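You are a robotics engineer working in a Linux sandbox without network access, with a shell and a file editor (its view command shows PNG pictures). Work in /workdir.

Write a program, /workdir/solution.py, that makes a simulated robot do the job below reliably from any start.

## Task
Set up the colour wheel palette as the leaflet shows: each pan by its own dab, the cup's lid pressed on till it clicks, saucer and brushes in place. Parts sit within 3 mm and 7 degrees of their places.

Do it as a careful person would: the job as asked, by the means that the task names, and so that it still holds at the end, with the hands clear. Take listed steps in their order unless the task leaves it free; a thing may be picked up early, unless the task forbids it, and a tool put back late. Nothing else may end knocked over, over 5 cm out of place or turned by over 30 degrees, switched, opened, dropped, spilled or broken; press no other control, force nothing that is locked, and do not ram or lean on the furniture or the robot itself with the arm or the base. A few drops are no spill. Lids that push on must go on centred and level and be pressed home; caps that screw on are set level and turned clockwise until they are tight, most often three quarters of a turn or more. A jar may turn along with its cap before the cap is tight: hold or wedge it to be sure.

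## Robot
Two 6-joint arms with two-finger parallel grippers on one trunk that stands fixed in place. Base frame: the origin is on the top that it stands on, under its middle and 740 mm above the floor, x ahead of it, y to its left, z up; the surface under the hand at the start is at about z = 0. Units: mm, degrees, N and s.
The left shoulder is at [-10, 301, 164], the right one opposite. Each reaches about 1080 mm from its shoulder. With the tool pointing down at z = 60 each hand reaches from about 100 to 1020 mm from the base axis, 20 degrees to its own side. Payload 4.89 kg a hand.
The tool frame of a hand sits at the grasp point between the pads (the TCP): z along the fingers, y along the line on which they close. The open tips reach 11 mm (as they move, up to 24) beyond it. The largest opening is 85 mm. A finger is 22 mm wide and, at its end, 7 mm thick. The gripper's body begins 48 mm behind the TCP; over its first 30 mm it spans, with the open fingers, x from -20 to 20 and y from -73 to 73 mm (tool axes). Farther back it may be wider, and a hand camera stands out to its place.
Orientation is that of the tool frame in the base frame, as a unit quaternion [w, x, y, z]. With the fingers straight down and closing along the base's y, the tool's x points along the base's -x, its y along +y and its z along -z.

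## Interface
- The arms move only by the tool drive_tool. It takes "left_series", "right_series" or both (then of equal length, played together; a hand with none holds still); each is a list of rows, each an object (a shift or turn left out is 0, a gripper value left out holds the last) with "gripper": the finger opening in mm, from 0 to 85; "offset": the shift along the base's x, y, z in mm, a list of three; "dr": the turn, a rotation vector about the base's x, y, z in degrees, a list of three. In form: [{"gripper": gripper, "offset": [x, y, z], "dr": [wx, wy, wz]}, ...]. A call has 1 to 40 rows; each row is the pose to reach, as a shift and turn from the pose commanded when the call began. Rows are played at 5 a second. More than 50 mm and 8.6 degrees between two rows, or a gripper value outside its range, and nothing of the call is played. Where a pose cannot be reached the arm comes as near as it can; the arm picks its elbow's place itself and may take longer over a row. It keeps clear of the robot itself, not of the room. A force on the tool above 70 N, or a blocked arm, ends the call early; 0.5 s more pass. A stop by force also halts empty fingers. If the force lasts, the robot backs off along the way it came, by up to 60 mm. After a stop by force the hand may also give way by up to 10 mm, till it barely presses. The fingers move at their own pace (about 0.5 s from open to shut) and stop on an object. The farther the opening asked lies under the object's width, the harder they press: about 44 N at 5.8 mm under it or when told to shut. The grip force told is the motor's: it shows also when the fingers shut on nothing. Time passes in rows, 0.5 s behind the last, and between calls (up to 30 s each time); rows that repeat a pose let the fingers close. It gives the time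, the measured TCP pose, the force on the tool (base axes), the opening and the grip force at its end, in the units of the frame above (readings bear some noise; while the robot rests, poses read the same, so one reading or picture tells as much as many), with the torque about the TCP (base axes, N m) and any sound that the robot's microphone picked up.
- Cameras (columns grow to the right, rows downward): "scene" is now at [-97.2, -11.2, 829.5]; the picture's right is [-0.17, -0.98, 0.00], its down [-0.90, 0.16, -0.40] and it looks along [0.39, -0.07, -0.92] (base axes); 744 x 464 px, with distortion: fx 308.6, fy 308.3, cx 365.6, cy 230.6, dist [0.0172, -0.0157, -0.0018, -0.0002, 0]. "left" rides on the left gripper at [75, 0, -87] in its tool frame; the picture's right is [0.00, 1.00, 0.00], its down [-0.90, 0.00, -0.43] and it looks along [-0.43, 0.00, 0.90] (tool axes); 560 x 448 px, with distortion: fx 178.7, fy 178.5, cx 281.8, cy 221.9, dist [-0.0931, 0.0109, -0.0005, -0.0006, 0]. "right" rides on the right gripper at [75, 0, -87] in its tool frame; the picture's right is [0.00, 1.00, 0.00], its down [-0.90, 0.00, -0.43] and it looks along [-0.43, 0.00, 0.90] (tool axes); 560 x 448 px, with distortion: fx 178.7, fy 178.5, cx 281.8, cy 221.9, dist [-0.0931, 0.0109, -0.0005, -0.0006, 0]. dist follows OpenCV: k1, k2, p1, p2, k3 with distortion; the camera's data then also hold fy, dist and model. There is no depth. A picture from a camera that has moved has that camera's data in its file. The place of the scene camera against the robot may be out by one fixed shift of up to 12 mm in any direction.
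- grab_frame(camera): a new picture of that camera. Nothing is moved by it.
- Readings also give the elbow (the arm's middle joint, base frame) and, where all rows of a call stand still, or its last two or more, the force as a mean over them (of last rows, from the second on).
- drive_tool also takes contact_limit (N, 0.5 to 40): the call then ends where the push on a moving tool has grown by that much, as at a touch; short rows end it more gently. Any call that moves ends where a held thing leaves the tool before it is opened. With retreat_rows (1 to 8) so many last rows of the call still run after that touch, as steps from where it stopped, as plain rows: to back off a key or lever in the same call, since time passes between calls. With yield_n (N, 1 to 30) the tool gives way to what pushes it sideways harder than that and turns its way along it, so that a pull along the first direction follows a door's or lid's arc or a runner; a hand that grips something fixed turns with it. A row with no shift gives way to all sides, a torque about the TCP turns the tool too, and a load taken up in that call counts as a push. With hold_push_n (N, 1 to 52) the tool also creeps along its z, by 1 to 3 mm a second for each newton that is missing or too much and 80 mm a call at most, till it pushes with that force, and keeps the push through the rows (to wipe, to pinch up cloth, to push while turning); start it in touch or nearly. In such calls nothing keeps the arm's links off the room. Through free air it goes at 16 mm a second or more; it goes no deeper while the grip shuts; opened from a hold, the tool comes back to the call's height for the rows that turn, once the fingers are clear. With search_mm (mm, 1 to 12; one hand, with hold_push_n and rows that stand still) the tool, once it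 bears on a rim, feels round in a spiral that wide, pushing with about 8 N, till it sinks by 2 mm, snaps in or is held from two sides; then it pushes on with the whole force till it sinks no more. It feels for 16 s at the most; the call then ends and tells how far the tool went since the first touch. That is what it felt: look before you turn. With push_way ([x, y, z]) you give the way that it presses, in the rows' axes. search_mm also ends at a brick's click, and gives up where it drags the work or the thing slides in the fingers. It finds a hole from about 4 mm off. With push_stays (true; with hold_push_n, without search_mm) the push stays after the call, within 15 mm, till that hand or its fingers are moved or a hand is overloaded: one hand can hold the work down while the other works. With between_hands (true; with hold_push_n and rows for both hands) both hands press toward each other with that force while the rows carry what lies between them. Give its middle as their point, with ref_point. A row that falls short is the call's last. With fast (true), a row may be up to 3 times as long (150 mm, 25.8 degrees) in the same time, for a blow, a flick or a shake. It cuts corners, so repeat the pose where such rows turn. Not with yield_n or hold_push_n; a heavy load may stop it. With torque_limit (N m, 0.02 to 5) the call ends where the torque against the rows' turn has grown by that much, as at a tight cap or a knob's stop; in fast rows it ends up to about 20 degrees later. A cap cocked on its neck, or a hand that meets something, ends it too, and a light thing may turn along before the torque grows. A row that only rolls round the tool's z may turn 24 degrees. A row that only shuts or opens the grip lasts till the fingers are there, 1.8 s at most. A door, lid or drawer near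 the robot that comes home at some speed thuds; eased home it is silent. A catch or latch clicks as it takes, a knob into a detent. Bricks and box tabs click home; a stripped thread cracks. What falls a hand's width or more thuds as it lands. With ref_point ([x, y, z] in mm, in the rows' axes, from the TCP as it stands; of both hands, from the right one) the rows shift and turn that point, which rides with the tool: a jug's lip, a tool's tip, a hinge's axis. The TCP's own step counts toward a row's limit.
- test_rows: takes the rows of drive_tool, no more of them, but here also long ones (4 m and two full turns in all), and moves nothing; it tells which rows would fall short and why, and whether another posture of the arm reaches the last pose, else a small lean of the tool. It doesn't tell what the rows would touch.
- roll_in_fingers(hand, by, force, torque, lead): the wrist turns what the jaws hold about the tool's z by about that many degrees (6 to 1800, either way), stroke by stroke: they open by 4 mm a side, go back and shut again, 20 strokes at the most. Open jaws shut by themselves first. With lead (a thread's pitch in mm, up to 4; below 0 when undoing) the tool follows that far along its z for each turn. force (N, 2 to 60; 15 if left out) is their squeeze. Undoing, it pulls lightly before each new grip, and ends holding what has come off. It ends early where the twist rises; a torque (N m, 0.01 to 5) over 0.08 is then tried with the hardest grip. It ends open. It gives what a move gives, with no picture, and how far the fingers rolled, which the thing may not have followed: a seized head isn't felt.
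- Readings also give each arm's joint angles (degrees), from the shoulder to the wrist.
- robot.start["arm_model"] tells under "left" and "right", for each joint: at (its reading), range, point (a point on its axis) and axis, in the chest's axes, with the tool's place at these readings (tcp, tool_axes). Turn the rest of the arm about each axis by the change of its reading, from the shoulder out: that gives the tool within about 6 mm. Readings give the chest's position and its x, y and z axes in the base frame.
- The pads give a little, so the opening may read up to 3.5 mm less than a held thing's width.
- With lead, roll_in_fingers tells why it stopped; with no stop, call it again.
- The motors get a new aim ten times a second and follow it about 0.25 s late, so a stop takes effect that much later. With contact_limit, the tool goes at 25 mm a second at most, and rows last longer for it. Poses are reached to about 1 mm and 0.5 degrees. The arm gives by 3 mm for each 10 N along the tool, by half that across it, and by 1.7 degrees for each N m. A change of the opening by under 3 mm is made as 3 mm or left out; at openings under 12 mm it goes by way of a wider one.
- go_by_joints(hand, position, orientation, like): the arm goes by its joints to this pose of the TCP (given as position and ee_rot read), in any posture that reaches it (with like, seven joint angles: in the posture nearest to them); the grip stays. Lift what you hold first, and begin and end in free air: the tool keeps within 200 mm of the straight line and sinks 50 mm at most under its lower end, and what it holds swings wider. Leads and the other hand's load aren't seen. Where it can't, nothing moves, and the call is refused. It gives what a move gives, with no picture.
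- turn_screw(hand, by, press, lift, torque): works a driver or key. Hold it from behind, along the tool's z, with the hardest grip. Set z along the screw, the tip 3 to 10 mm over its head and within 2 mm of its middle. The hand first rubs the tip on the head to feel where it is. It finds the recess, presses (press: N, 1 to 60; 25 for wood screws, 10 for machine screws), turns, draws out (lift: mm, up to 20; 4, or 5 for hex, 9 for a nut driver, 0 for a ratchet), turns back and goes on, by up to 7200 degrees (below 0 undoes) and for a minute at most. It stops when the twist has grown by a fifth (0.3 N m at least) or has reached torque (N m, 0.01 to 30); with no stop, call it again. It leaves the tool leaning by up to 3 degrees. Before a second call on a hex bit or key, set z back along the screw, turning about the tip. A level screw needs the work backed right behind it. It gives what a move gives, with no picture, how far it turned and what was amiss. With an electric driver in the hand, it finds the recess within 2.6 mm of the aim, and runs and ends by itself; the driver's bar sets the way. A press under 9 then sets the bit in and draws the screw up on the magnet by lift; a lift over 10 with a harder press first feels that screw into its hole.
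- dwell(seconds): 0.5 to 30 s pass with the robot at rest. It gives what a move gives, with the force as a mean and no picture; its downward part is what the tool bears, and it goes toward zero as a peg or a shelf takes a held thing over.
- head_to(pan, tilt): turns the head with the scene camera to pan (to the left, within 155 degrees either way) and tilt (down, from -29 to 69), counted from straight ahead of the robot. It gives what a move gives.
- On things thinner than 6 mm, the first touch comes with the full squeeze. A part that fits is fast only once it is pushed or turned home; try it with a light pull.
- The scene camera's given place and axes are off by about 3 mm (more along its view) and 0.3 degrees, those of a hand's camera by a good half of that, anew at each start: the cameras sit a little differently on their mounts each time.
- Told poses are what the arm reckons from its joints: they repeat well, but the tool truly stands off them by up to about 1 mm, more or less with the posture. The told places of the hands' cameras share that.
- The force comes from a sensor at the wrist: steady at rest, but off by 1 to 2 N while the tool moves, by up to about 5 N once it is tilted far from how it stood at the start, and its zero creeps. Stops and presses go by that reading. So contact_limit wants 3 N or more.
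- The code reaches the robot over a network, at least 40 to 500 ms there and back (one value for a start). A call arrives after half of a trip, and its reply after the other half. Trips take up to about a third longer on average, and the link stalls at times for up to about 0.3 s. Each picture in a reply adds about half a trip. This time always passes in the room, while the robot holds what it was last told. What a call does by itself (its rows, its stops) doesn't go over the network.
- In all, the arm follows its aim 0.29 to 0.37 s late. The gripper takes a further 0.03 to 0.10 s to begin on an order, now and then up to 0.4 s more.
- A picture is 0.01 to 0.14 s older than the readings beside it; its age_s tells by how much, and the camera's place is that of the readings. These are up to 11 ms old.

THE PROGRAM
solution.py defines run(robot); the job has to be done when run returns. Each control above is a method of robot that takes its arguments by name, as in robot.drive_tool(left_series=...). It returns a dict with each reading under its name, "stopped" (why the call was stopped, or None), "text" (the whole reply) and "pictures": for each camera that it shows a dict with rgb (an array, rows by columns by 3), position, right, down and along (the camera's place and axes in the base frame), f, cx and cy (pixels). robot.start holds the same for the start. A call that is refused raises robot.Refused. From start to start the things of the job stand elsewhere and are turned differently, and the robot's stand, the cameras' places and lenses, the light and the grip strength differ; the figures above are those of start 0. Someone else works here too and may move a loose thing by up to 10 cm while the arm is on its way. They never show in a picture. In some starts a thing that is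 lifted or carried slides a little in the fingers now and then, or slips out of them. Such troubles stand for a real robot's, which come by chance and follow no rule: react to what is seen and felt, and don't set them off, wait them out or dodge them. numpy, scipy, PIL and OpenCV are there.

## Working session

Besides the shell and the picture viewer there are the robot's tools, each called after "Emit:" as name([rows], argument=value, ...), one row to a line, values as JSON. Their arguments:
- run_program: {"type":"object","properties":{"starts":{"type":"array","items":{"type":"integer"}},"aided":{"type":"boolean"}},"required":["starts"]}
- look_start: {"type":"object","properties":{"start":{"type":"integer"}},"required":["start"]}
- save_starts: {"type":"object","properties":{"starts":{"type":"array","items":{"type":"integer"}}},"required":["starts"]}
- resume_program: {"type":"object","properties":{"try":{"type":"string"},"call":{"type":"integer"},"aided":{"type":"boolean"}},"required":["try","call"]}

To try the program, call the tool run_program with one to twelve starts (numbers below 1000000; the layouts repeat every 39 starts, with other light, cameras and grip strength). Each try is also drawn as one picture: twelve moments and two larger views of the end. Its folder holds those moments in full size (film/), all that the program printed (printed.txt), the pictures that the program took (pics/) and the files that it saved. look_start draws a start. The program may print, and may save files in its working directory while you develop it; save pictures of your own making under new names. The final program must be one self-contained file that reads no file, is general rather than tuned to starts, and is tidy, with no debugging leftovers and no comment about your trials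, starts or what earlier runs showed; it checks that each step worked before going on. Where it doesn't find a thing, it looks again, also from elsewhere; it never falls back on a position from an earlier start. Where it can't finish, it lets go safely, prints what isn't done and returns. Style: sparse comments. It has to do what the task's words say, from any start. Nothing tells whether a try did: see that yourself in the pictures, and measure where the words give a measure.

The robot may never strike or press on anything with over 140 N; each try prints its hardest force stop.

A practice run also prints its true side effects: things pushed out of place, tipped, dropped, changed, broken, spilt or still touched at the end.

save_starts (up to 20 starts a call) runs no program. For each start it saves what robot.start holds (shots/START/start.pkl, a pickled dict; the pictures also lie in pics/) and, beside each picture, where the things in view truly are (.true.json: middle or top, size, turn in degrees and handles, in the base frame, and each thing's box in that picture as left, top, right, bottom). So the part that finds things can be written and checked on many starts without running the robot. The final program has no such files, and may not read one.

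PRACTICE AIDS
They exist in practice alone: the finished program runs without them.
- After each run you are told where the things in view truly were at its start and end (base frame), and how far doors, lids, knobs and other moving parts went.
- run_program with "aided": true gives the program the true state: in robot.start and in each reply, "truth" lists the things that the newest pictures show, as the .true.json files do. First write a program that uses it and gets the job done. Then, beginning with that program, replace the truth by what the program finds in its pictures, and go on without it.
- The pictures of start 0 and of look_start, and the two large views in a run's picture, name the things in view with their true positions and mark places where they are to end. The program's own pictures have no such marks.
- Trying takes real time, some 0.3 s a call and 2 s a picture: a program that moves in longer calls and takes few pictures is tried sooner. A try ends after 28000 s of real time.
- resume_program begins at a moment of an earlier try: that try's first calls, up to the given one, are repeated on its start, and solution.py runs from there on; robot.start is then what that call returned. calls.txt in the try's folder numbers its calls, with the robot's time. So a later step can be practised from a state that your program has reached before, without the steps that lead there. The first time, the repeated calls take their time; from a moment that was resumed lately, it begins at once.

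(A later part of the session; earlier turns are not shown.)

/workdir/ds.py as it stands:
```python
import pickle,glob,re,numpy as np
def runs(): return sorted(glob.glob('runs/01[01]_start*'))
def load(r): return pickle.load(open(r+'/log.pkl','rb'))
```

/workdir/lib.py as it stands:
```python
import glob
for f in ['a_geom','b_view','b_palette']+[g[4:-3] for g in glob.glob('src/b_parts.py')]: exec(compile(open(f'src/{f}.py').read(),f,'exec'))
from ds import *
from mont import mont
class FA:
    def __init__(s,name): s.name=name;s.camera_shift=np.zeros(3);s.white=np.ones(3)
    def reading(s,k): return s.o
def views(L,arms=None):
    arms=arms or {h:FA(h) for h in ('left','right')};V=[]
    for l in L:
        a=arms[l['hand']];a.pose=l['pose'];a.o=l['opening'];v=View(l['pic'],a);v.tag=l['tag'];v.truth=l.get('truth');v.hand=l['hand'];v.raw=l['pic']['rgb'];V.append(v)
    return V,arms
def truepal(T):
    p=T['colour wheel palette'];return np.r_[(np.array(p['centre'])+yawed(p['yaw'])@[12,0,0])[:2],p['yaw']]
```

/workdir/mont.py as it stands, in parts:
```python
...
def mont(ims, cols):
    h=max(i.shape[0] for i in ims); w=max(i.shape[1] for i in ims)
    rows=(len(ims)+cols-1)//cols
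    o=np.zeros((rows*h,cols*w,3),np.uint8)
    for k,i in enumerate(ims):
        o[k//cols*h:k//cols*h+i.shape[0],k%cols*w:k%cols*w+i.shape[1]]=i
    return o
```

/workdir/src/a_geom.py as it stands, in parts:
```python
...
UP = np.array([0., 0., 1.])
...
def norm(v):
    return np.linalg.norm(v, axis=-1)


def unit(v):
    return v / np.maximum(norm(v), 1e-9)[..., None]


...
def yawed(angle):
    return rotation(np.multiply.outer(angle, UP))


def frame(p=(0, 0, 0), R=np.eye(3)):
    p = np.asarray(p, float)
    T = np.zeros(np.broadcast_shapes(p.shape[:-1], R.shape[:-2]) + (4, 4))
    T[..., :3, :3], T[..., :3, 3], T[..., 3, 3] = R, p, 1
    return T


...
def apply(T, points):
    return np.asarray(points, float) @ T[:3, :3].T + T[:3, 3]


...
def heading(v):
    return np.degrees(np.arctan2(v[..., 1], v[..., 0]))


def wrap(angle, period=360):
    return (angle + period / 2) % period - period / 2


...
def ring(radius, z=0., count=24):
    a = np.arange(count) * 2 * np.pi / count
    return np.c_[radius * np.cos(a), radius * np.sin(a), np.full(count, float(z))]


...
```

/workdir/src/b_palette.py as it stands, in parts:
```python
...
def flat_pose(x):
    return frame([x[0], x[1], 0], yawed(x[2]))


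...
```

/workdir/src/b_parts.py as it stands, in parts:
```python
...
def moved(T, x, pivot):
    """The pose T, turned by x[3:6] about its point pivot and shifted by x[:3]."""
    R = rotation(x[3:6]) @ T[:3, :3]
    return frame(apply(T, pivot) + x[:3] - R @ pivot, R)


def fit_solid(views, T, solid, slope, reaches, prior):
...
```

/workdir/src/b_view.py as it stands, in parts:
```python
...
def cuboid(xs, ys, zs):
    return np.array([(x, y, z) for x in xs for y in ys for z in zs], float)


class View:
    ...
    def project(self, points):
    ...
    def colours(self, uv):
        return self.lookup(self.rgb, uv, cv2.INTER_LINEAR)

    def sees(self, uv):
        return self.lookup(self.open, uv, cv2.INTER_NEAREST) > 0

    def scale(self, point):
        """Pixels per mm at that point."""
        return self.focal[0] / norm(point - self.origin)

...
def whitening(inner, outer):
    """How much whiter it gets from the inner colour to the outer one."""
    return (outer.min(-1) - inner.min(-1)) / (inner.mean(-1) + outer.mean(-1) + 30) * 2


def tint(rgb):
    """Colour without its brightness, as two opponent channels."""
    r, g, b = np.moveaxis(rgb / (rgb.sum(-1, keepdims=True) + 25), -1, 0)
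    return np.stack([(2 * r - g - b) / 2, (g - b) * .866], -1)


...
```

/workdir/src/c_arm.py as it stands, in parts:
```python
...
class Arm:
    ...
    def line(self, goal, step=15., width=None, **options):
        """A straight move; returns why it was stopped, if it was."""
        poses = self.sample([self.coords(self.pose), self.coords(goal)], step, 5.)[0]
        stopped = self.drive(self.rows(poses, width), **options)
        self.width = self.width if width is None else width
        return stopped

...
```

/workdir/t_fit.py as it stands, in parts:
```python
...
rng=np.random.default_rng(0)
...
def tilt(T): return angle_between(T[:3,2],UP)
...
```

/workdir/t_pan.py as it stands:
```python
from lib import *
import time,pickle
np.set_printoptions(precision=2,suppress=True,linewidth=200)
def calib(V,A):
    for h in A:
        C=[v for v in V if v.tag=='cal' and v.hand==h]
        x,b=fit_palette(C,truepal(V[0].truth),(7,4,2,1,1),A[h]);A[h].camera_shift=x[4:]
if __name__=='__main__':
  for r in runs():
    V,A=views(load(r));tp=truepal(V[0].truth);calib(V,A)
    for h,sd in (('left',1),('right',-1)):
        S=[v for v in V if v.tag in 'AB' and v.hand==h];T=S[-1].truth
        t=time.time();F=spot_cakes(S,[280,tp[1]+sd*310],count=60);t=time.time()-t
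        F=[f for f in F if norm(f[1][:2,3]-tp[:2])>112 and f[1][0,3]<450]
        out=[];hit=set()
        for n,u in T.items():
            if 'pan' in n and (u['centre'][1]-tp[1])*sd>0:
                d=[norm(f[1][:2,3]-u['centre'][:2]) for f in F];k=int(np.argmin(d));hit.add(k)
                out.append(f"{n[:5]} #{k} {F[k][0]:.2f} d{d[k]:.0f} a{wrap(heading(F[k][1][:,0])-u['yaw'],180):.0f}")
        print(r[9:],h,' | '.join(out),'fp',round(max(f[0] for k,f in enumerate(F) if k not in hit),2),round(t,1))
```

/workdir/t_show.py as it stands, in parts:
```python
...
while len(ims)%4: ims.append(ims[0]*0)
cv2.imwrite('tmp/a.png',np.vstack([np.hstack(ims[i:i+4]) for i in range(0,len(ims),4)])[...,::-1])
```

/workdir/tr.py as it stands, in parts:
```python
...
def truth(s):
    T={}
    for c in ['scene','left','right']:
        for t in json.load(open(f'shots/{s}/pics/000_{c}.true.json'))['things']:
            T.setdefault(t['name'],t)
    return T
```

```bash
cd /workdir; cat > t_fit2.py <<'E'
from t_fit import *
from scipy.ndimage import uniform_filter1d
def cake_colour(views,T):
    P=apply(T,cuboid(np.linspace(-11,11,6),(-5,0,5),[15.5]));C=[]
    for v in views:
        uv=v.project(P);C.append(v.colours(uv)[v.sees(uv)])
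    C=np.vstack(C);return np.median(C,0)
def mk(col,mode):
    h=tint(col);n=norm(h)
    if mode==0: return lambda i,o: LW*whitening(i,o)+KT*(tint(i)-tint(o))@(h/(n+.05))
    if mode==1: return lambda i,o: LW*whitening(i,o)+KT*(norm(tint(o)-h)-norm(tint(i)-h))
    if mode==2: return lambda i,o: LW*abs(whitening(i,o))+KT*(norm(tint(o)-h)-norm(tint(i)-h))
    if mode==3: return lambda i,o: np.maximum(LW*whitening(i,o),-LW*.5*whitening(i,o))+KT*(norm(tint(o)-h)-norm(tint(i)-h))
def sm(f):
    def g(i,o):
        s=f(i,o)
        if SH: s=s-SH*uniform_filter1d(s,13,1,mode='nearest')
        return uniform_filter1d(s,SM,0,mode='wrap') if SM>1 else s
    return g
def flatp(T): return np.r_[(apply(T,[0,0,8])[2]-13)/8,T[:2,2]*57/.5]
def ev2(sel,show=0,**k):
    for a,b in k.items(): globals()[a]=b
    E=[];t=time.time();rng=np.random.default_rng(0)
    for r,n,u,S in D:
        S=[S[i] for i in sel]
        T0=frame(np.r_[u['centre'][:2]+rng.normal(size=2)*1.5,4],yawed(u['yaw']+rng.normal()*5))
        sl=sm(mk(cake_colour(S,T0),MODE));out=[]
        def go(T,pr,bonus,re=(4,3,2,1,1)):
            T,b=fit_solid(S,T,lib.CAKE,sl,re,pr);out.append((np.concatenate(b).mean()+bonus,T))
        go(T0,flatp,BON);go(T0,prior,0)
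        if MS:
            for a in (0,90,180,270): go(moved(T0,np.r_[0,0,0,T0[:3,:3]@yawed(a)[:,0]*20],np.array([0,0,14.])),prior,0)
        sc,T=max(out,key=lambda o:o[0])
        E.append(np.r_[apply(T,[0,0,8])-u['centre'],wrap(heading(T[:,0])-u['yaw'],180),tilt(T)-u['tilt'],u['tilt'],sc])
    E=np.array(E);f=E[:,5]==0;bad=(abs(E[:,:3]).max(1)>3)|(abs(E[:,4])>7)
    print(sel,k,round(time.time()-t),'bad',bad[f].sum(),bad[~f].sum(),'of',f.sum(),(~f).sum(),'mean',E[:,:3].mean(0),'p90',np.percentile(abs(E[:,:5]),90,0).round(1),'max',abs(E[:,:5]).max(0).round(1),flush=True)
    if show:
        for e,d,b in zip(E,D,bad):
            if b: print('   ',d[0][9:],d[1],e)
if __name__=='__main__':
    import t_fit;t_fit.PT=40
    A=[0,1,2,3]
    ev2(A,KT=2,LW=1,MODE=0,SM=1,SH=0,BON=.03,MS=0)
    ev2(A,SM=5);ev2(A,MODE=1);ev2(A,MODE=2);ev2(A,MODE=3);ev2(A,KT=4);ev2(A,SH=.7);ev2(A,MODE=1);ev2(A,MS=1,show=1)
E
python3 t_fit2.py
```

```text
[0, 1, 2, 3] {'KT': 2, 'LW': 1, 'MODE': 0, 'SM': 1, 'SH': 0, 'BON': 0.03, 'MS': 0} 16 bad 10 10 of 123 37 mean [-0.16  0.23  0.15] p90 [1.6 1.6 2.  1.2 6.5] max [ 6.8  3.8  5.9 16.9 30. ]
[0, 1, 2, 3] {'SM': 5} 17 bad 12 12 of 123 37 mean [-0.11  0.22  0.11] p90 [1.7 1.5 2.1 1.3 7.3] max [ 6.6  4.4  8.7 20.6 30. ]
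[0, 1, 2, 3] {'MODE': 1} 17 bad 15 11 of 123 37 mean [-0.14  0.22  0.23] p90 [1.7 1.7 1.9 1.2 7. ] max [ 6.6  4.5  8.4  5.8 30. ]
[0, 1, 2, 3] {'MODE': 2} 16 bad 10 10 of 123 37 mean [-0.13  0.32  0.09] p90 [1.5 1.6 2.  1.6 4.8] max [ 6.6  4.1  5.6  7.  17.9]
[0, 1, 2, 3] {'MODE': 3} 17 bad 11 8 of 123 37 mean [-0.08  0.27  0.18] p90 [1.4 1.4 2.  1.3 4.9] max [ 6.5  3.7  5.4 10.3 17.8]
[0, 1, 2, 3] {'KT': 4} 17 bad 11 9 of 123 37 mean [-0.15  0.28  0.27] p90 [1.4 1.5 1.9 1.3 6.1] max [ 7.   4.2  5.3 10.4 26.5]
[0, 1, 2, 3] {'SH': 0.7} 17 bad 9 5 of 123 37 mean [-0.12  0.28  0.21] p90 [1.4 1.3 1.8 1.4 3.2] max [ 6.3  3.9  5.6 20.3 17.8]
[0, 1, 2, 3] {'MODE': 1} 16 bad 12 10 of 123 37 mean [-0.11  0.21  0.25] p90 [1.6 1.6 2.2 1.1 5.3] max [ 6.7  3.8  5.3 20.8 30. ]
[0, 1, 2, 3] {'MS': 1} 49 bad 15 9 of 123 37 mean [-0.13  0.3   0.2 ] p90 [1.4 1.5 1.7 1.3 6.9] max [ 6.1  3.9  5.2 20.8 21.8]
    start35 beige paint pan [-0.52  0.87 -2.54  1.51  8.19 11.    0.66]
    start7 black paint pan [ 1.21  1.58 -1.61 -1.16 17.24  0.    0.73]
    start10 beige paint pan [-0.69  1.99 -1.82  0.91 13.03  0.    0.71]
    start12 brown paint pan [-6.07  2.31 -0.07 -0.52  0.03  0.    0.72]
    start12 yellow paint pan [ 1.22 -0.27 -0.17 -0.1   9.87  0.    0.83]
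    start12 beige paint pan [ 1.86  1.18 -0.41 -0.89 19.41  0.    0.69]
    start19 yellow paint pan [ 1.01 -0.45 -0.33 -0.96  8.18  0.    0.74]
    start19 beige paint pan [-0.08 -1.61  3.65  0.27 -6.45 24.    0.59]
    start20 green paint pan [  0.47   2.63   2.09 -11.77  21.82   0.     0.5 ]
    start20 red paint pan [ 2.01  1.61 -5.16 -0.15  0.05  0.    0.72]
    start20 yellow paint pan [-0.09  3.89  3.28 -3.65  1.14 30.    0.5 ]
    start23 orange paint pan [-0.05  1.54  2.37 -0.84 17.58  0.    0.62]
    start23 black paint pan [  1.61  -0.56   2.91  -0.84 -13.97  14.     0.55]
    start27 beige paint pan [ 0.69  1.78 -1.73  1.42 15.09 18.    0.62]
    start29 blue paint pan [-5.78  0.8  -0.86 -3.64  4.28 26.    0.71]
    start32 blue paint pan [-2.21  1.13 -1.37 20.85 19.42 17.    0.51]
    start32 black paint pan [ 1.22  0.78 -5.15  0.11  0.04  0.    0.71]
    start32 pink paint pan [-0.43  0.96  0.85 -0.38  9.7   0.    0.75]
    start6 grey paint pan [-0.21  2.38  1.11  0.6   8.74  0.    0.67]
    start6 yellow paint pan [ 1.57 -0.67  4.   -0.76  0.07  0.    0.74]
    start6 beige paint pan [-0.8  -1.99  3.37 -1.11  1.15 12.    0.6 ]
    start8 yellow paint pan [ 2.   -0.33 -0.87  0.13  7.35  0.    0.78]
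    start9 pink paint pan [-0.16  0.75  0.25 -0.91  8.55  0.    0.61]
    start9 beige paint pan [  0.62  -2.67   1.41   0.16 -10.94  11.     0.59]
```

```bash
cd /workdir; cat > t_fit3.py <<'E'
from t_fit2 import *
import t_fit2,t_fit
t_fit.PT=40
t_fit2.__dict__.update(KT=3,LW=1,SM=3,SH=.7)
want=[('start12','brown'),('start20','red'),('start32','black'),('start29','blue'),('start12','beige'),('start20','green'),('start20','yellow'),('start32','blue')]
ims=[]
for r,n,u,S in D:
    if (r[9:],n.split()[0]) in want:
        T0=frame(np.r_[u['centre'][:2],4],yawed(u['yaw']))
        T,b=fit_solid(S,T0,lib.CAKE,sm(mk(cake_colour(S,T0),3)),(4,3,2,1,1),prior)
        print(r,n,u['centre'],u['tilt'],apply(T,[0,0,8])-u['centre'],round(tilt(T)))
        for v in S:
            c=v.project(np.array([u['centre']]))[0].round();k=int(np.clip(4.5/v.scale(T[:3,3]),2,7));w=190//k
            im=cv2.resize(cv2.getRectSubPix(v.raw,(w,w),tuple(map(float,c))),None,fx=k,fy=k,interpolation=cv2.INTER_CUBIC)
            im=(255*(im/255.)**.7).astype(np.uint8)
            for col,P in (((255,0,0),apply(T,lib.CAKE[1::2])),((0,255,0),apply(frame(np.array(u['centre'])-[0,0,8],yawed(u['yaw'])),lib.CAKE[1::2]))):
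              for p in v.project(P):
                q=((p-c+(w-1)/2+.5)*k-.5).round().astype(int);cv2.circle(im,tuple(map(int,q)),2,col,-1)
            cv2.putText(im,f"{r[14:]} {n[:5]} {u['tilt']}",(5,15),0,.5,(0,0,255));ims.append(im)
cv2.imwrite('tmp/a.png',mont(ims,8)[...,::-1])
E
python3 t_fit3.py
```

```text
runs/011_start12 brown paint pan [175.0, -535.0, 8.0] 0 [-0.6   0.19  0.27] 1
runs/011_start12 beige paint pan [313.0, -521.0, 14.0] 0 [1.53 0.74 0.01] 17
runs/011_start20 green paint pan [287.0, 348.0, 14.0] 0 [-0.57 -1.14  0.72] 2
runs/011_start20 red paint pan [199.0, -227.0, 14.0] 0 [-0.61  0.99  0.53] 3
runs/011_start20 yellow paint pan [295.0, -211.0, 12.0] 30 [-0.66  0.19 -0.53] 31
runs/011_start29 blue paint pan [229.0, 393.0, 12.0] 26 [ 0.98  1.55 -1.33] 27
runs/011_start32 blue paint pan [188.0, 350.0, 13.0] 17 [-2.62  1.27 -1.6 ] 18
runs/011_start32 black paint pan [217.0, 173.0, 14.0] 0 [-1.79 -0.06  0.17] 3
```

View /workdir/tmp/a.png

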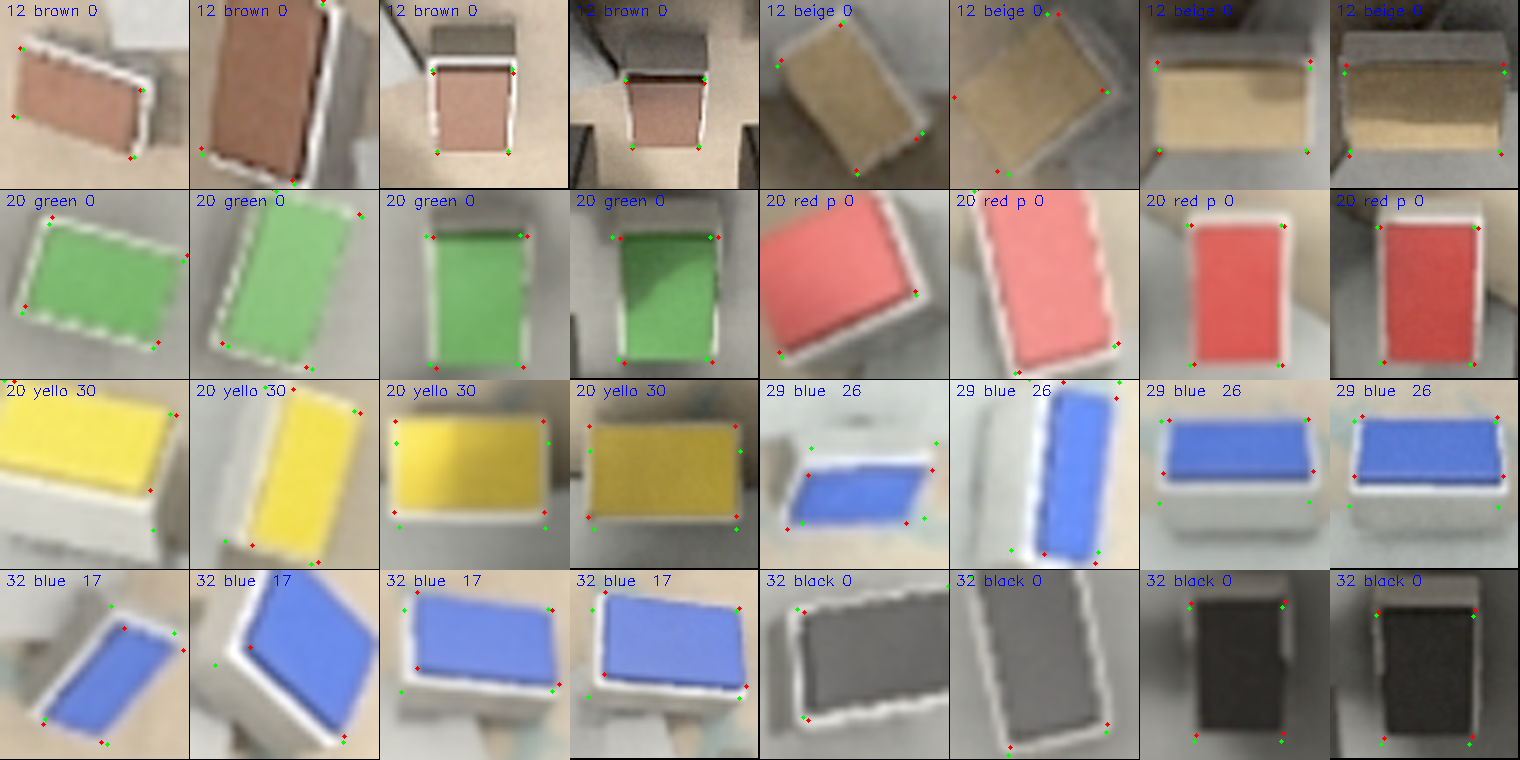

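```bash
cd /workdir; python3 - <<'E'
s=open('t_fit2.py').read()
s=s.replace("def sm(f):","""def mk2(col):
    h=tint(col);n=norm(h)
    def f(i,o):
        di,do=norm(tint(i)-h),norm(tint(o)-h);w=whitening(i,o)
        return (LW*np.maximum(w,-NG*w)+KT*(do-di))/(1+(di/(SG+.35*n))**2)
    return f
def sm(f):""")
s=s.replace("sl=sm(mk(cake_colour(S,T0),MODE))","sl=sm(mk(cake_colour(S,T0),MODE) if MODE<4 else mk2(cake_colour(S,T0)))")
s=s.replace("re=(4,3,2,1,1)):","):").replace("sl,re,pr","sl,RE,pr")
s=s[:s.index("    ev2(A,KT=2")]+"""    ev2(A,KT=3,LW=1,MODE=3,SM=3,SH=.7,BON=.03,MS=0,RE=(7,5,3,2,1,1),NG=.5,SG=.04)
    ev2(A,MODE=4);ev2(A,NG=0);ev2(A,NG=.3,SG=.02);ev2(A,SH=1);ev2(A,SM=1);ev2(A,SM=5,KT=5);ev2(A,SM=3,KT=3,RE=(8,6,4,3,2,2,1,1),show=1)
"""
open('t_fit2.py','w').write(s)
E
python3 t_fit2.py
```

```text
[0, 1, 2, 3] {'KT': 3, 'LW': 1, 'MODE': 3, 'SM': 3, 'SH': 0.7, 'BON': 0.03, 'MS': 0, 'RE': (7, 5, 3, 2, 1, 1), 'NG': 0.5, 'SG': 0.04} 21 bad 7 2 of 123 37 mean [-0.16  0.25  0.24] p90 [1.4 1.3 1.4 0.9 2.5] max [ 2.6  2.8  4.4  4.9 16.4]
[0, 1, 2, 3] {'MODE': 4} 21 bad 5 0 of 123 37 mean [-0.14  0.21  0.13] p90 [1.3 1.2 1.2 0.9 3. ] max [2.5 2.  4.  5.1 9.7]
[0, 1, 2, 3] {'NG': 0} 22 bad 3 5 of 123 37 mean [-0.18  0.14  0.24] p90 [1.6 1.3 1.4 0.9 2.2] max [ 3.1  4.2  5.9  2.7 24. ]
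[0, 1, 2, 3] {'NG': 0.3, 'SG': 0.02} 23 bad 3 6 of 123 37 mean [-0.16  0.13  0.17] p90 [1.6 1.3 1.3 0.9 3.1] max [ 2.8  3.9  4.   3.  18. ]
[0, 1, 2, 3] {'SH': 1} 23 bad 3 5 of 123 37 mean [-0.15  0.15  0.15] p90 [1.6 1.3 1.4 0.9 3. ] max [ 2.8  4.1  4.1  3.  12. ]
[0, 1, 2, 3] {'SM': 1} 22 bad 3 4 of 123 37 mean [-0.17  0.14  0.16] p90 [1.6 1.3 1.4 0.8 3.1] max [ 2.7  3.   3.9  1.6 18. ]
[0, 1, 2, 3] {'SM': 5, 'KT': 5} 20 bad 4 5 of 123 37 mean [-0.17  0.17  0.18] p90 [1.6 1.2 1.5 1.  2.6] max [2.6 4.1 4.2 5.3 9.1]
[0, 1, 2, 3] {'SM': 3, 'KT': 3, 'RE': (8, 6, 4, 3, 2, 2, 1, 1)} 28 bad 3 5 of 123 37 mean [-0.17  0.13  0.17] p90 [1.6 1.3 1.4 0.9 2.7] max [ 3.1  4.1  4.1  2.2 18. ]
    start35 beige paint pan [-1.75 -4.1   2.08 -2.23  2.62 11.    0.45]
    start0 black paint pan [ 0.3   1.54 -0.17  1.06  8.07  0.    0.68]
    start0 beige paint pan [ 3.06 -1.21  1.77  1.17 -6.85 22.    0.58]
    start12 yellow paint pan [ 1.1  -0.2  -0.35 -0.98  8.84  0.    0.72]
    start23 black paint pan [-0.24  1.49 -0.35  0.23  7.59 14.    0.65]
    start23 beige paint pan [ -0.61  -2.91   2.29  -1.71 -17.97  18.     0.44]
    start6 yellow paint pan [ 1.71 -0.86  4.08 -0.27  0.01  0.    0.61]
    start6 beige paint pan [-1.13 -1.69  3.24 -0.58  1.81 12.    0.52]
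```

```bash
cd /workdir; cat > t_show2.py <<'E'
from t_pan import *
import sys
names=sys.argv[1].split(',');ims=[];tags=sys.argv[2].split(',');W=int(sys.argv[3])
for r in runs()[:int(sys.argv[4])]:
  V,A=views(load(r))
  for nn in names:
    for tg in tags:
      for v in V:
        n=[k for k in v.truth if nn in k][0] if any(nn in k for k in v.truth) else None
        if n and v.tag in (tg,tg+' '+n) and (v.hand=='left')==(nn in ('cup','lid')):
            u=v.truth[n];P=np.array([u['centre']],float)
            c=v.project(P)[0].round();k=2.4/v.scale(P[0])*(.45 if 'brush' in n else 1);w=int(W/k)
            im=cv2.resize(cv2.getRectSubPix(v.raw,(w,w),tuple(map(float,c))),(W,W),interpolation=cv2.INTER_CUBIC)
            cv2.putText(im,f"{r[14:]} {tg} {u['tilt']}",(3,12),0,.4,(0,0,255));ims.append(im)
cv2.imwrite('tmp/a.png',mont(ims,int(sys.argv[5]))[...,::-1])
E
python3 - <<'E'
from ds import *
T=load(runs()[2])[0]['truth']
for k,u in T.items():
    if 'pan' not in k: print(u)
E
python3 t_show2.py saucer A,near 170 14 10; cp tmp/a.png tmp/b.png; python3 t_show2.py "cup,lid" A,near 170 14 8
```

```text
{'name': 'colour wheel palette', 'centre': [226.0, -9.0, 18.0], 'size': [311.0, 220.0, 36.0], 'yaw': -1.0, 'tilt': 0, 'foot_top_z': [0.0, 36.0]}
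{'name': 'wash brush', 'centre': [362.0, -332.0, 76.0], 'size': [15.0, 15.0, 140.0], 'yaw': -90.0, 'tilt': 0, 'foot_top_z': [6.0, 146.0]}
{'name': 'quill brush', 'centre': [362.0, -394.0, 76.0], 'size': [12.0, 12.0, 140.0], 'yaw': -90.0, 'tilt': 0, 'foot_top_z': [6.0, 146.0]}
{'name': 'water cup', 'centre': [412.0, 261.0, 27.0], 'size': [48.0, 48.0, 44.0], 'yaw': -38.0, 'tilt': 13, 'foot_top_z': [-3.0, 56.0]}
```

View /workdir/tmp/b.png

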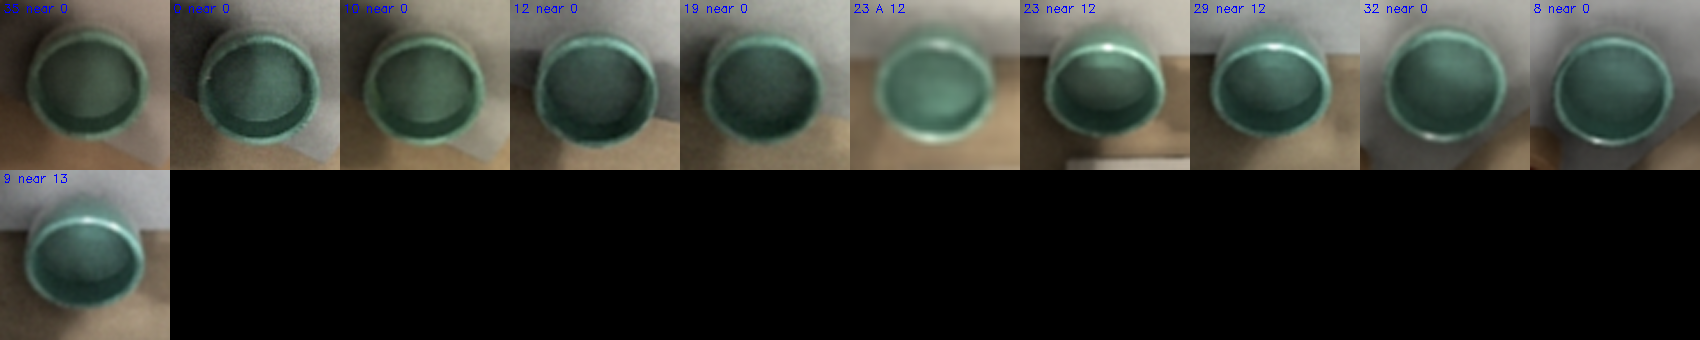

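View /workdir/tmp/a.png

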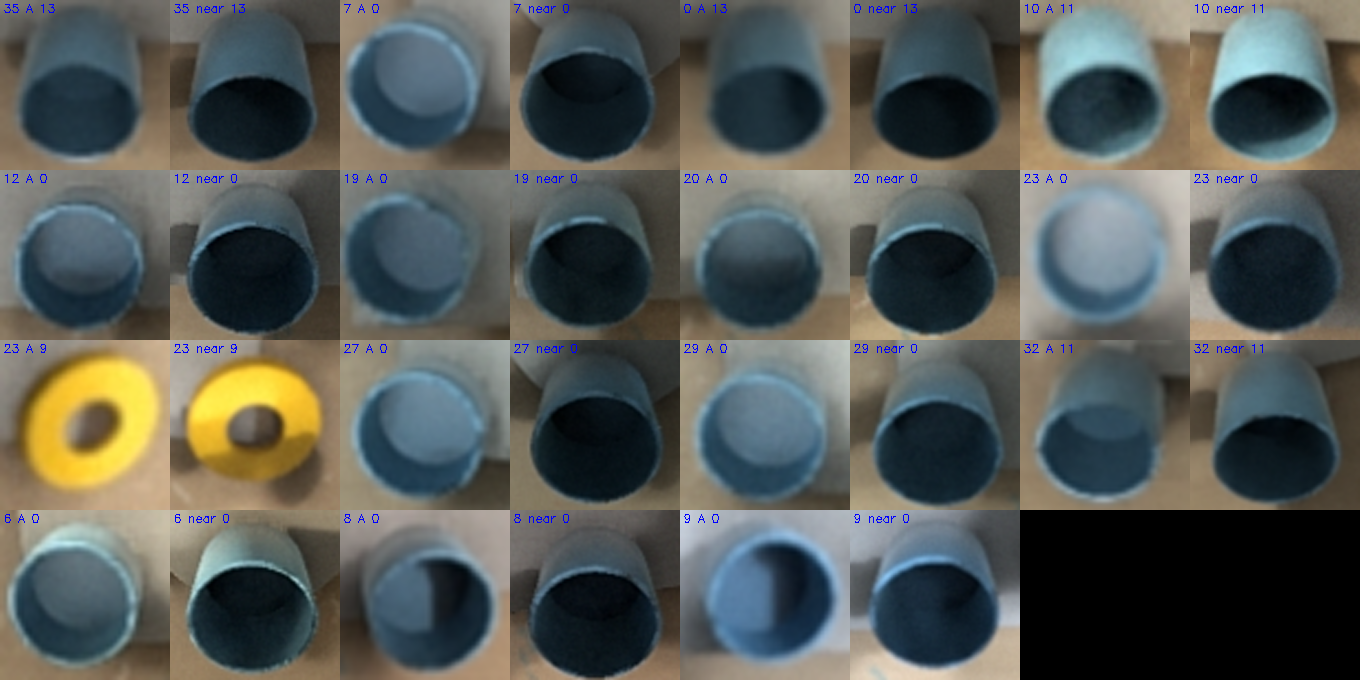

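```bash
cd /workdir; python3 t_show2.py "wash,quill" B,A,hover,near 190 7 8; cp tmp/a.png tmp/b.png; python3 - <<'E'
from t_pan import *
ims=[]
for r in ('runs/011_start8',):
    V,A=views(load(r))
    for v in V:
        if v.tag in 'AB': ims.append(v.raw)
cv2.imwrite('tmp/a.png',mont(ims,2)[...,::-1])
E
```

```text
(no output)
```

View /workdir/tmp/b.png

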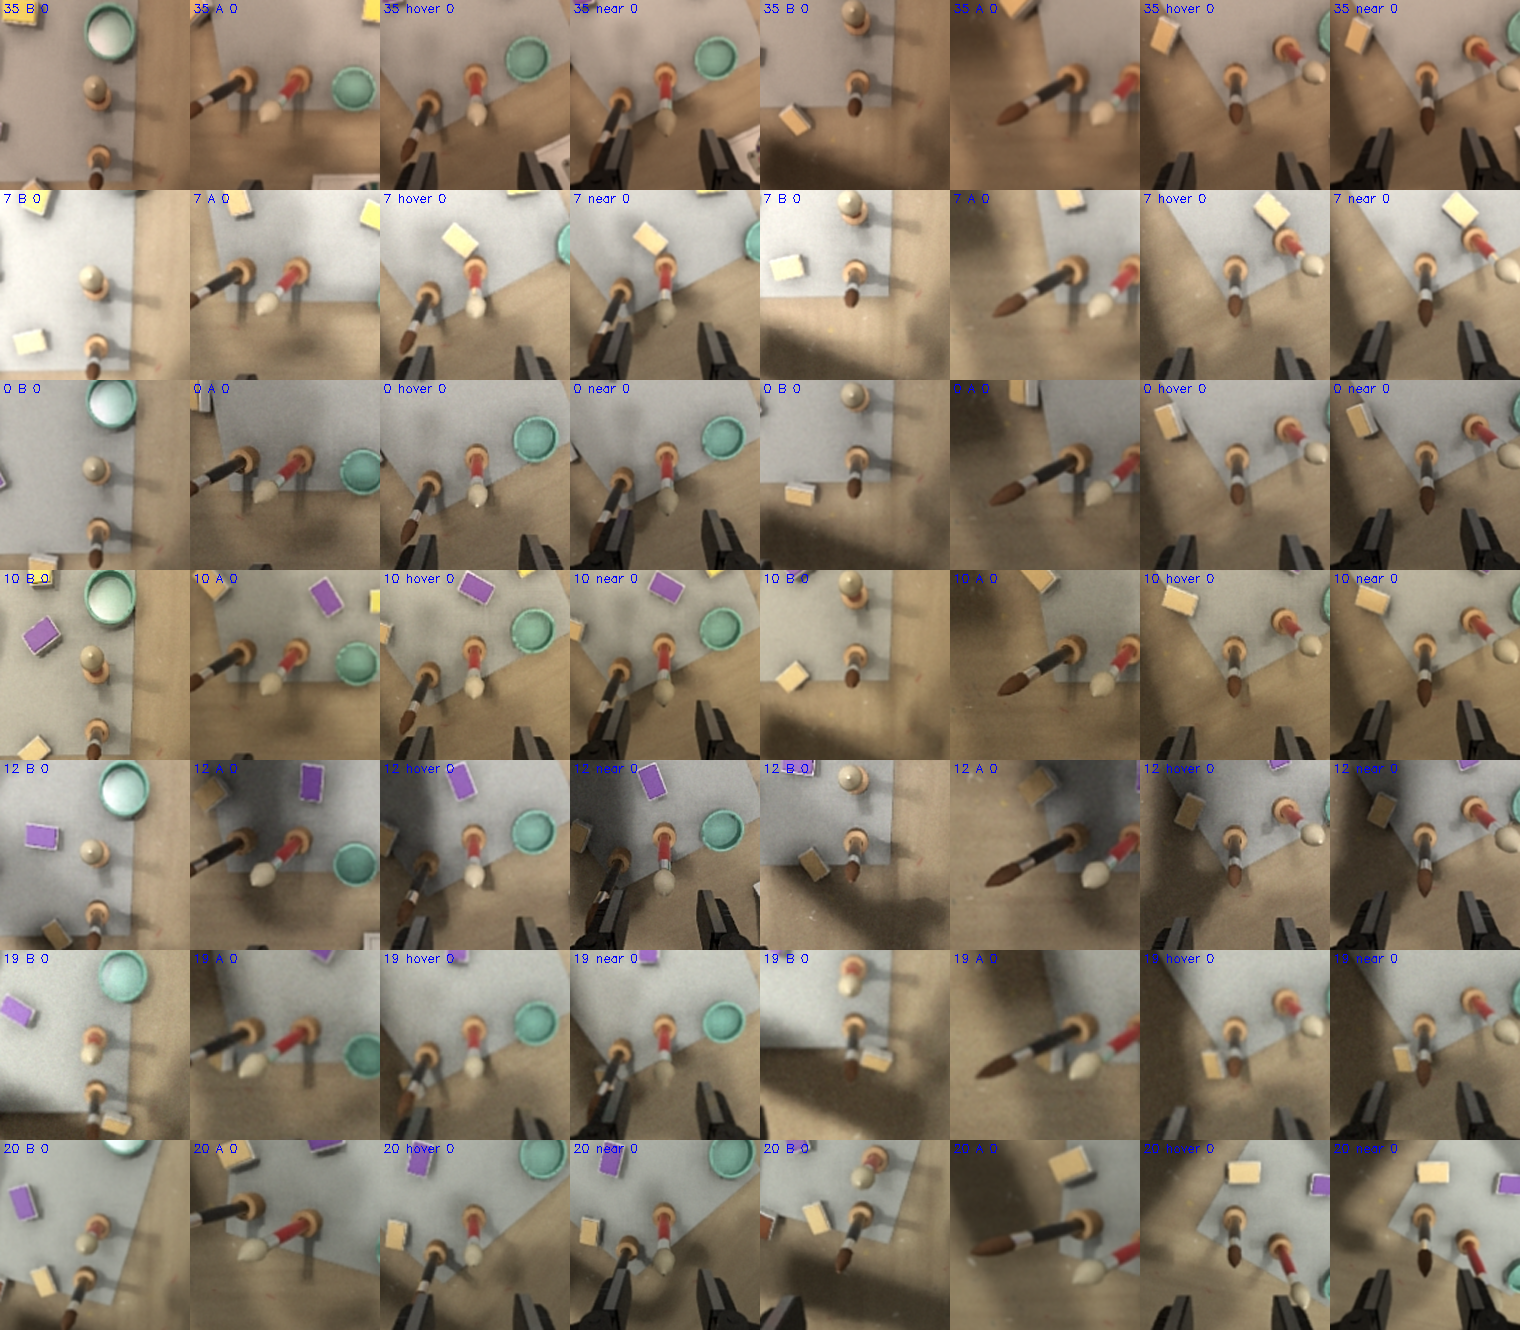

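View /workdir/tmp/a.png

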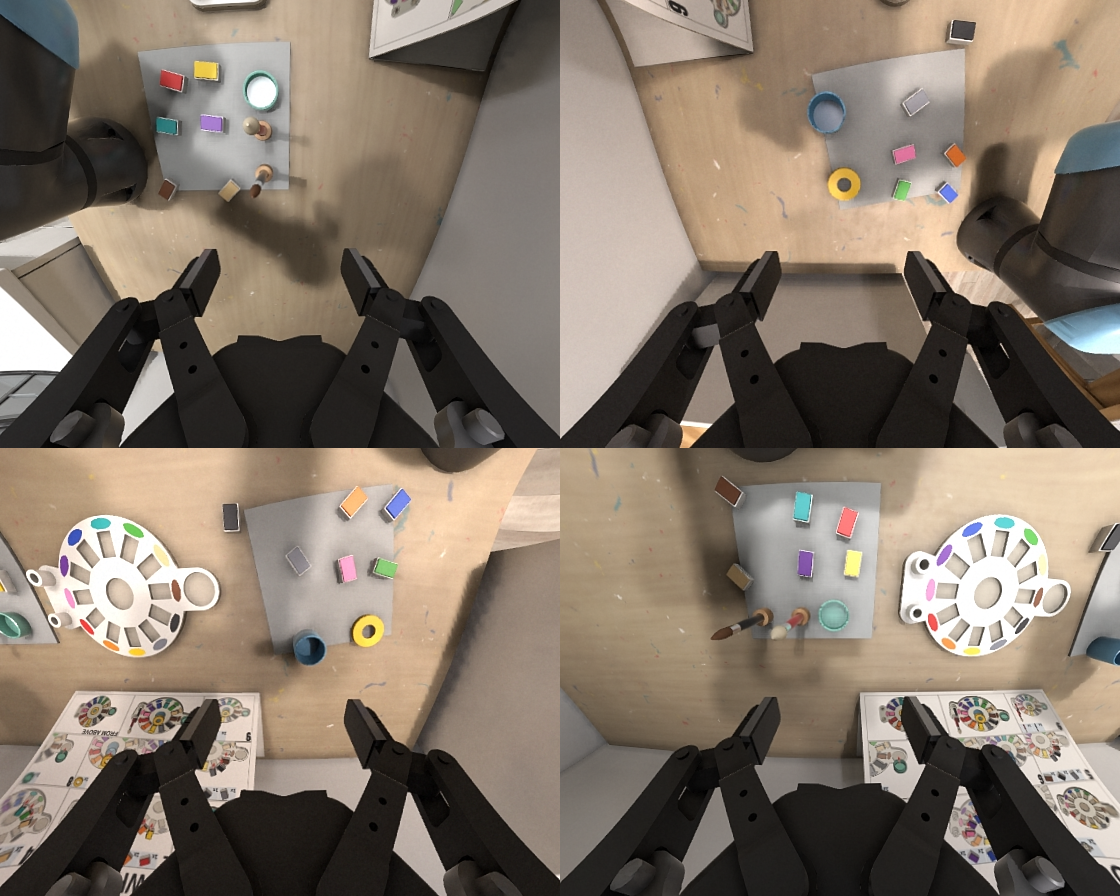

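```bash
cd /workdir; cat > t_col.py <<'E'
from t_pan import *
def white(V,pal):
    P=apply(flat_pose(pal),np.vstack([ring(r,15,36) for r in (33,40,47)]));C=[]
    for v in V:
        uv=v.project(P);C.append(v.colours(uv)[v.sees(uv)])
    C=np.vstack(C);C=C[np.argsort(C.max(1))];ok=C[:max((C.max(1)<240).sum(),20)];ok=ok[len(ok)//2:]
    w=np.median(ok/ok.mean(1,keepdims=True),0);return w,(C.max(1)<240).mean()
if __name__=='__main__':
  R={}
  for r in runs():
    V,A=views(load(r));calib(V,A);tp=truepal(V[0].truth);o=[]
    for h,sd in (('left',1),('right',-1)):
        w,f=white([v for v in V if v.hand==h and v.tag=='cal'],tp);o+=[w,round(f,2)]
        S=[v for v in V if v.hand==h and v.tag in 'AB'];T=S[-1].truth
        for n,u in T.items():
            if (u['centre'][1]-tp[1])*sd<0 or 'palette' in n or u['tilt']>60: continue
            P0=frame(np.array(u['centre'])-[0,0,u['size'][2]/2],yawed(u['yaw']))
            if 'pan' in n: sets={n:cuboid(np.linspace(-10,10,6),(-4,0,4),[15.5])}
            elif 'brush' in n: sets={n+k:cuboid([0],[0],np.linspace(a,b,8)) for k,a,b in (('H',45,75),('T',112,128))};sets[n+'C']=ring(9,28)
            else: sets={n:ring(19,u['size'][2])}
            for k,P in sets.items():
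                cs=[]
                for v in S:
                    uv=v.project(apply(P0,P));c=np.median(v.colours(uv),0)/w
                    bg=np.median(v.colours(v.project(apply(P0,ring(30,0))))/w,0)
                    cs.append(np.r_[tint(c),np.log((c.mean()+5)/(bg.mean()+5)),c.mean()])
                R.setdefault(k,[]).append(cs)
    print(r[9:],*o)
  for k,c in sorted(R.items()):
    c=np.array(c)
    if 'brush' in k: c=c[:,1:]
    c=c.reshape(-1,4);F=np.c_[heading(c[:,:2]),norm(c[:,:2]),c[:,2:]]
    m=heading(c[:,:2].mean(0));F[:,0]=m+wrap(F[:,0]-m)
    print(f'{k:18s}',*[np.percentile(F[:,i],[0,50,100]).round(2 if i in (1,2) else 0) for i in range(4)])
  for k,(a,c) in PAINTS.items(): t=tint(np.array(c,float));print(k,round(heading(t)),round(norm(t),2),end='; ')
E
python3 t_col.py
```

```text
start35 [1.04 1.01 0.95] 0.9 [1.13 0.99 0.88] 0.52
start7 [1.04 1.01 0.95] 0.58 [1.04 1.01 0.95] 0.19
start0 [1.05 1.01 0.94] 0.83 [1.03 1.   0.97] 0.65
start10 [1.08 1.01 0.91] 0.87 [1.09 1.02 0.89] 0.43
start12 [1.03 1.01 0.96] 0.76 [1.03 1.01 0.97] 0.58
start19 [1.01 1.02 0.97] 0.54 [1.04 1.01 0.95] 0.33
start20 [1.06 1.02 0.92] 0.41 [1.01 1.02 0.97] 0.76
start23 [1.06 1.01 0.94] 0.53 [1.06 1.01 0.93] 0.31
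start27 [1.   1.02 0.98] 0.67 [1.02 1.02 0.96] 0.3
start29 [1.   1.02 0.97] 0.58 [1.   1.01 0.98] 0.52
start32 [1.04 1.01 0.95] 0.68 [1.04 1.01 0.95] 0.49
start6 [1.06 1.02 0.92] 0.55 [1.   1.02 0.98] 0.65
start8 [1.06 0.99 0.95] 0.63 [1.02 1.   0.98] 0.41
start9 [0.97 1.   1.03] 0.45 [1.01 1.   0.99] 0.61
beige paint pan    [35. 38. 75.] [0.03 0.12 0.14] [-0.01  0.23  0.44] [ 83. 166. 241.]
black paint pan    [-146. -128.  -64.] [0.   0.01 0.02] [-1.08 -0.71 -0.51] [38. 71. 97.]
blue paint pan     [-135. -131. -129.] [0.19 0.27 0.34] [-0.37 -0.18 -0.07] [103. 141. 179.]
brown paint pan    [15. 19. 21.] [0.13 0.18 0.23] [-0.56 -0.43 -0.06] [ 44.  78. 146.]
glazed saucer      [167. 168. 168.] [0.09 0.1  0.12] [-0.34 -0.3  -0.26] [104. 120. 136.]
green paint pan    [113. 116. 120.] [0.15 0.21 0.29] [-0.51 -0.29 -0.12] [ 87. 116. 168.]
grey paint pan     [-137. -132. -122.] [0.02 0.03 0.04] [-0.18 -0.02  0.12] [121. 155. 200.]
orange paint pan   [23. 25. 35.] [0.16 0.29 0.41] [-0.29 -0.05  0.01] [ 85. 156. 205.]
pink paint pan     [-61. -31. -28.] [0.08 0.14 0.16] [0.06 0.19 0.27] [148. 187. 234.]
purple paint pan   [-94. -91. -86.] [0.14 0.16 0.2 ] [-0.36 -0.15 -0.07] [ 99. 150. 201.]
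quill brushC       [25. 30. 33.] [0.09 0.13 0.16] [-0.58 -0.35 -0.07] [ 60.  84. 103.]
quill brushH       [-13.  23.  51.] [0.01 0.02 0.04] [-1.28 -1.11 -0.91] [23. 35. 51.]
quill brushT       [21. 24. 27.] [0.17 0.18 0.19] [-0.88 -0.67 -0.21] [46. 59. 79.]
red paint pan      [-2.  0.  1.] [0.14 0.35 0.45] [-0.82 -0.26  0.01] [ 36. 133. 190.]
splash lid         [52. 54. 56.] [0.27 0.29 0.3 ] [0.06 0.12 0.18] [173. 178. 184.]
teal paint pan     [-181. -178. -176.] [0.18 0.26 0.31] [-0.78 -0.14  0.13] [ 48. 117. 193.]
wash brushC        [21. 22. 26.] [0.14 0.16 0.18] [-0.34 -0.21 -0.1 ] [ 85. 105. 131.]
wash brushH        [-1. -0.  1.] [0.25 0.29 0.33] [-0.61 -0.45 -0.37] [ 64.  81. 107.]
wash brushT        [37. 40. 44.] [0.05 0.05 0.07] [0.17 0.21 0.37] [145. 161. 209.]
water cup          [-157. -154. -151.] [0.12 0.18 0.2 ] [-0.82 -0.36 -0.01] [ 47.  71. 148.]
yellow paint pan   [50. 59. 73.] [0.06 0.18 0.32] [-0.03  0.1   0.27] [167. 202. 232.]
red 0 0.52; orange 25 0.38; yellow 50 0.32; blue -130 0.39; purple -83 0.25; pink -27 0.19; beige 39 0.15; green 120 0.31; teal 180 0.32; grey -131 0.02; black -120 0.02; brown 19 0.27; 
```

```bash
cd /workdir; cat > t_side.py <<'E'
from t_pan import *
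ims=[]
for r,n in (('runs/010_start7','teal paint pan'),('runs/011_start19','red paint pan')):
    V,A=views(load(r));calib(V,A)
    S=[v for v in V if v.hand=='right' and (v.tag in 'AB' or n in v.tag or v.tag.startswith('hover'))][:9]
    u=S[-1].truth[n];print(u)
    for v in S:
        P=np.array([u['centre']],float);c=v.project(P)[0].round();k=3/v.scale(P[0]);w=int(170/k)
        im=cv2.resize(cv2.getRectSubPix(v.raw,(w,w),tuple(map(float,c))),(170,170),interpolation=cv2.INTER_CUBIC)
        cv2.putText(im,v.tag[:12],(3,12),0,.4,(0,0,255));ims.append(im)
cv2.imwrite('tmp/a.png',mont(ims,9)[...,::-1])
E
python3 t_side.py
```

```text
{'name': 'teal paint pan', 'centre': [168.0, -334.0, 11.0], 'size': [34.0, 22.0, 16.0], 'yaw': 89.0, 'tilt': 90, 'foot_top_z': [0.0, 22.0]}
{'name': 'red paint pan', 'centre': [166.0, -279.0, 11.0], 'size': [34.0, 22.0, 16.0], 'yaw': 86.0, 'tilt': 90, 'foot_top_z': [0.0, 22.0]}
```

View /workdir/tmp/a.png

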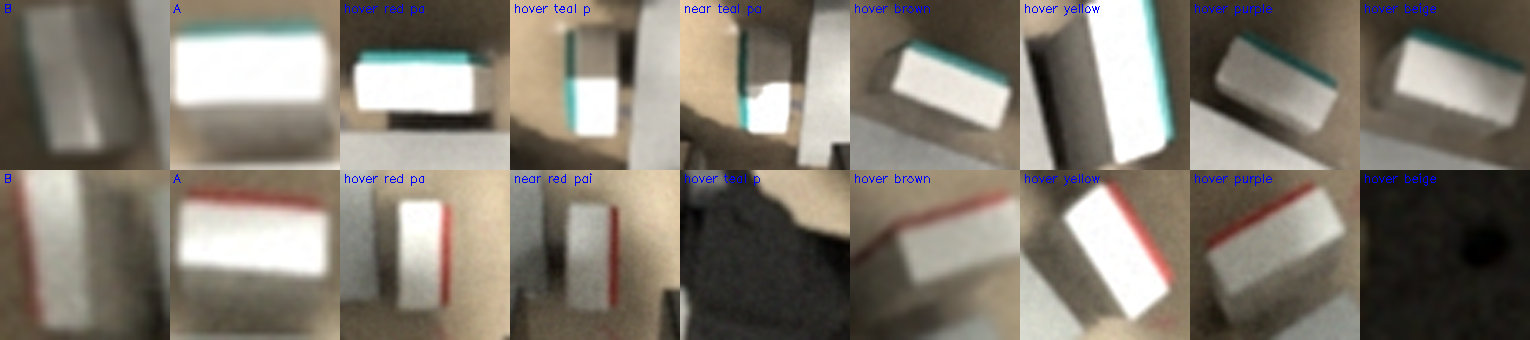

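```bash
cd /workdir; cat > t_br.py <<'E'
from t_pan import *
ims=[]
for r in runs()[2:8]:
    V,A=views(load(r));calib(V,A)
    for n in ('wash brush','quill brush'):
      for v in V:
        if v.hand=='right' and (v.tag=='A' or (v.tag in('near beige paint pan','hover purple paint pan') and r==runs()[2])):
            u=v.truth[n];c=np.array([*u['centre'][:2],0.]);t=unit((v.origin-c)*[1,1,0]);s=np.cross(UP,t)
            zs,ss=np.arange(155,0,-1/3),np.arange(-15,15,1/3)
            P=c+zs[:,None,None]*UP+ss[None,:,None]*s+t*np.sqrt(np.maximum(30-ss**2,0))[None,:,None]
            im=v.colours(v.project(P)).astype(np.uint8)
            for z in range(10,155,10): cv2.line(im,(0,(155-z)*3),(6,(155-z)*3),(0,0,255));cv2.putText(im,str(z),(7,(155-z)*3+3),0,.3,(0,0,255))
            ims.append(im)
cv2.imwrite('tmp/a.png',mont(ims,16)[...,::-1])
E
python3 t_br.py
```

```text
(no output)
```

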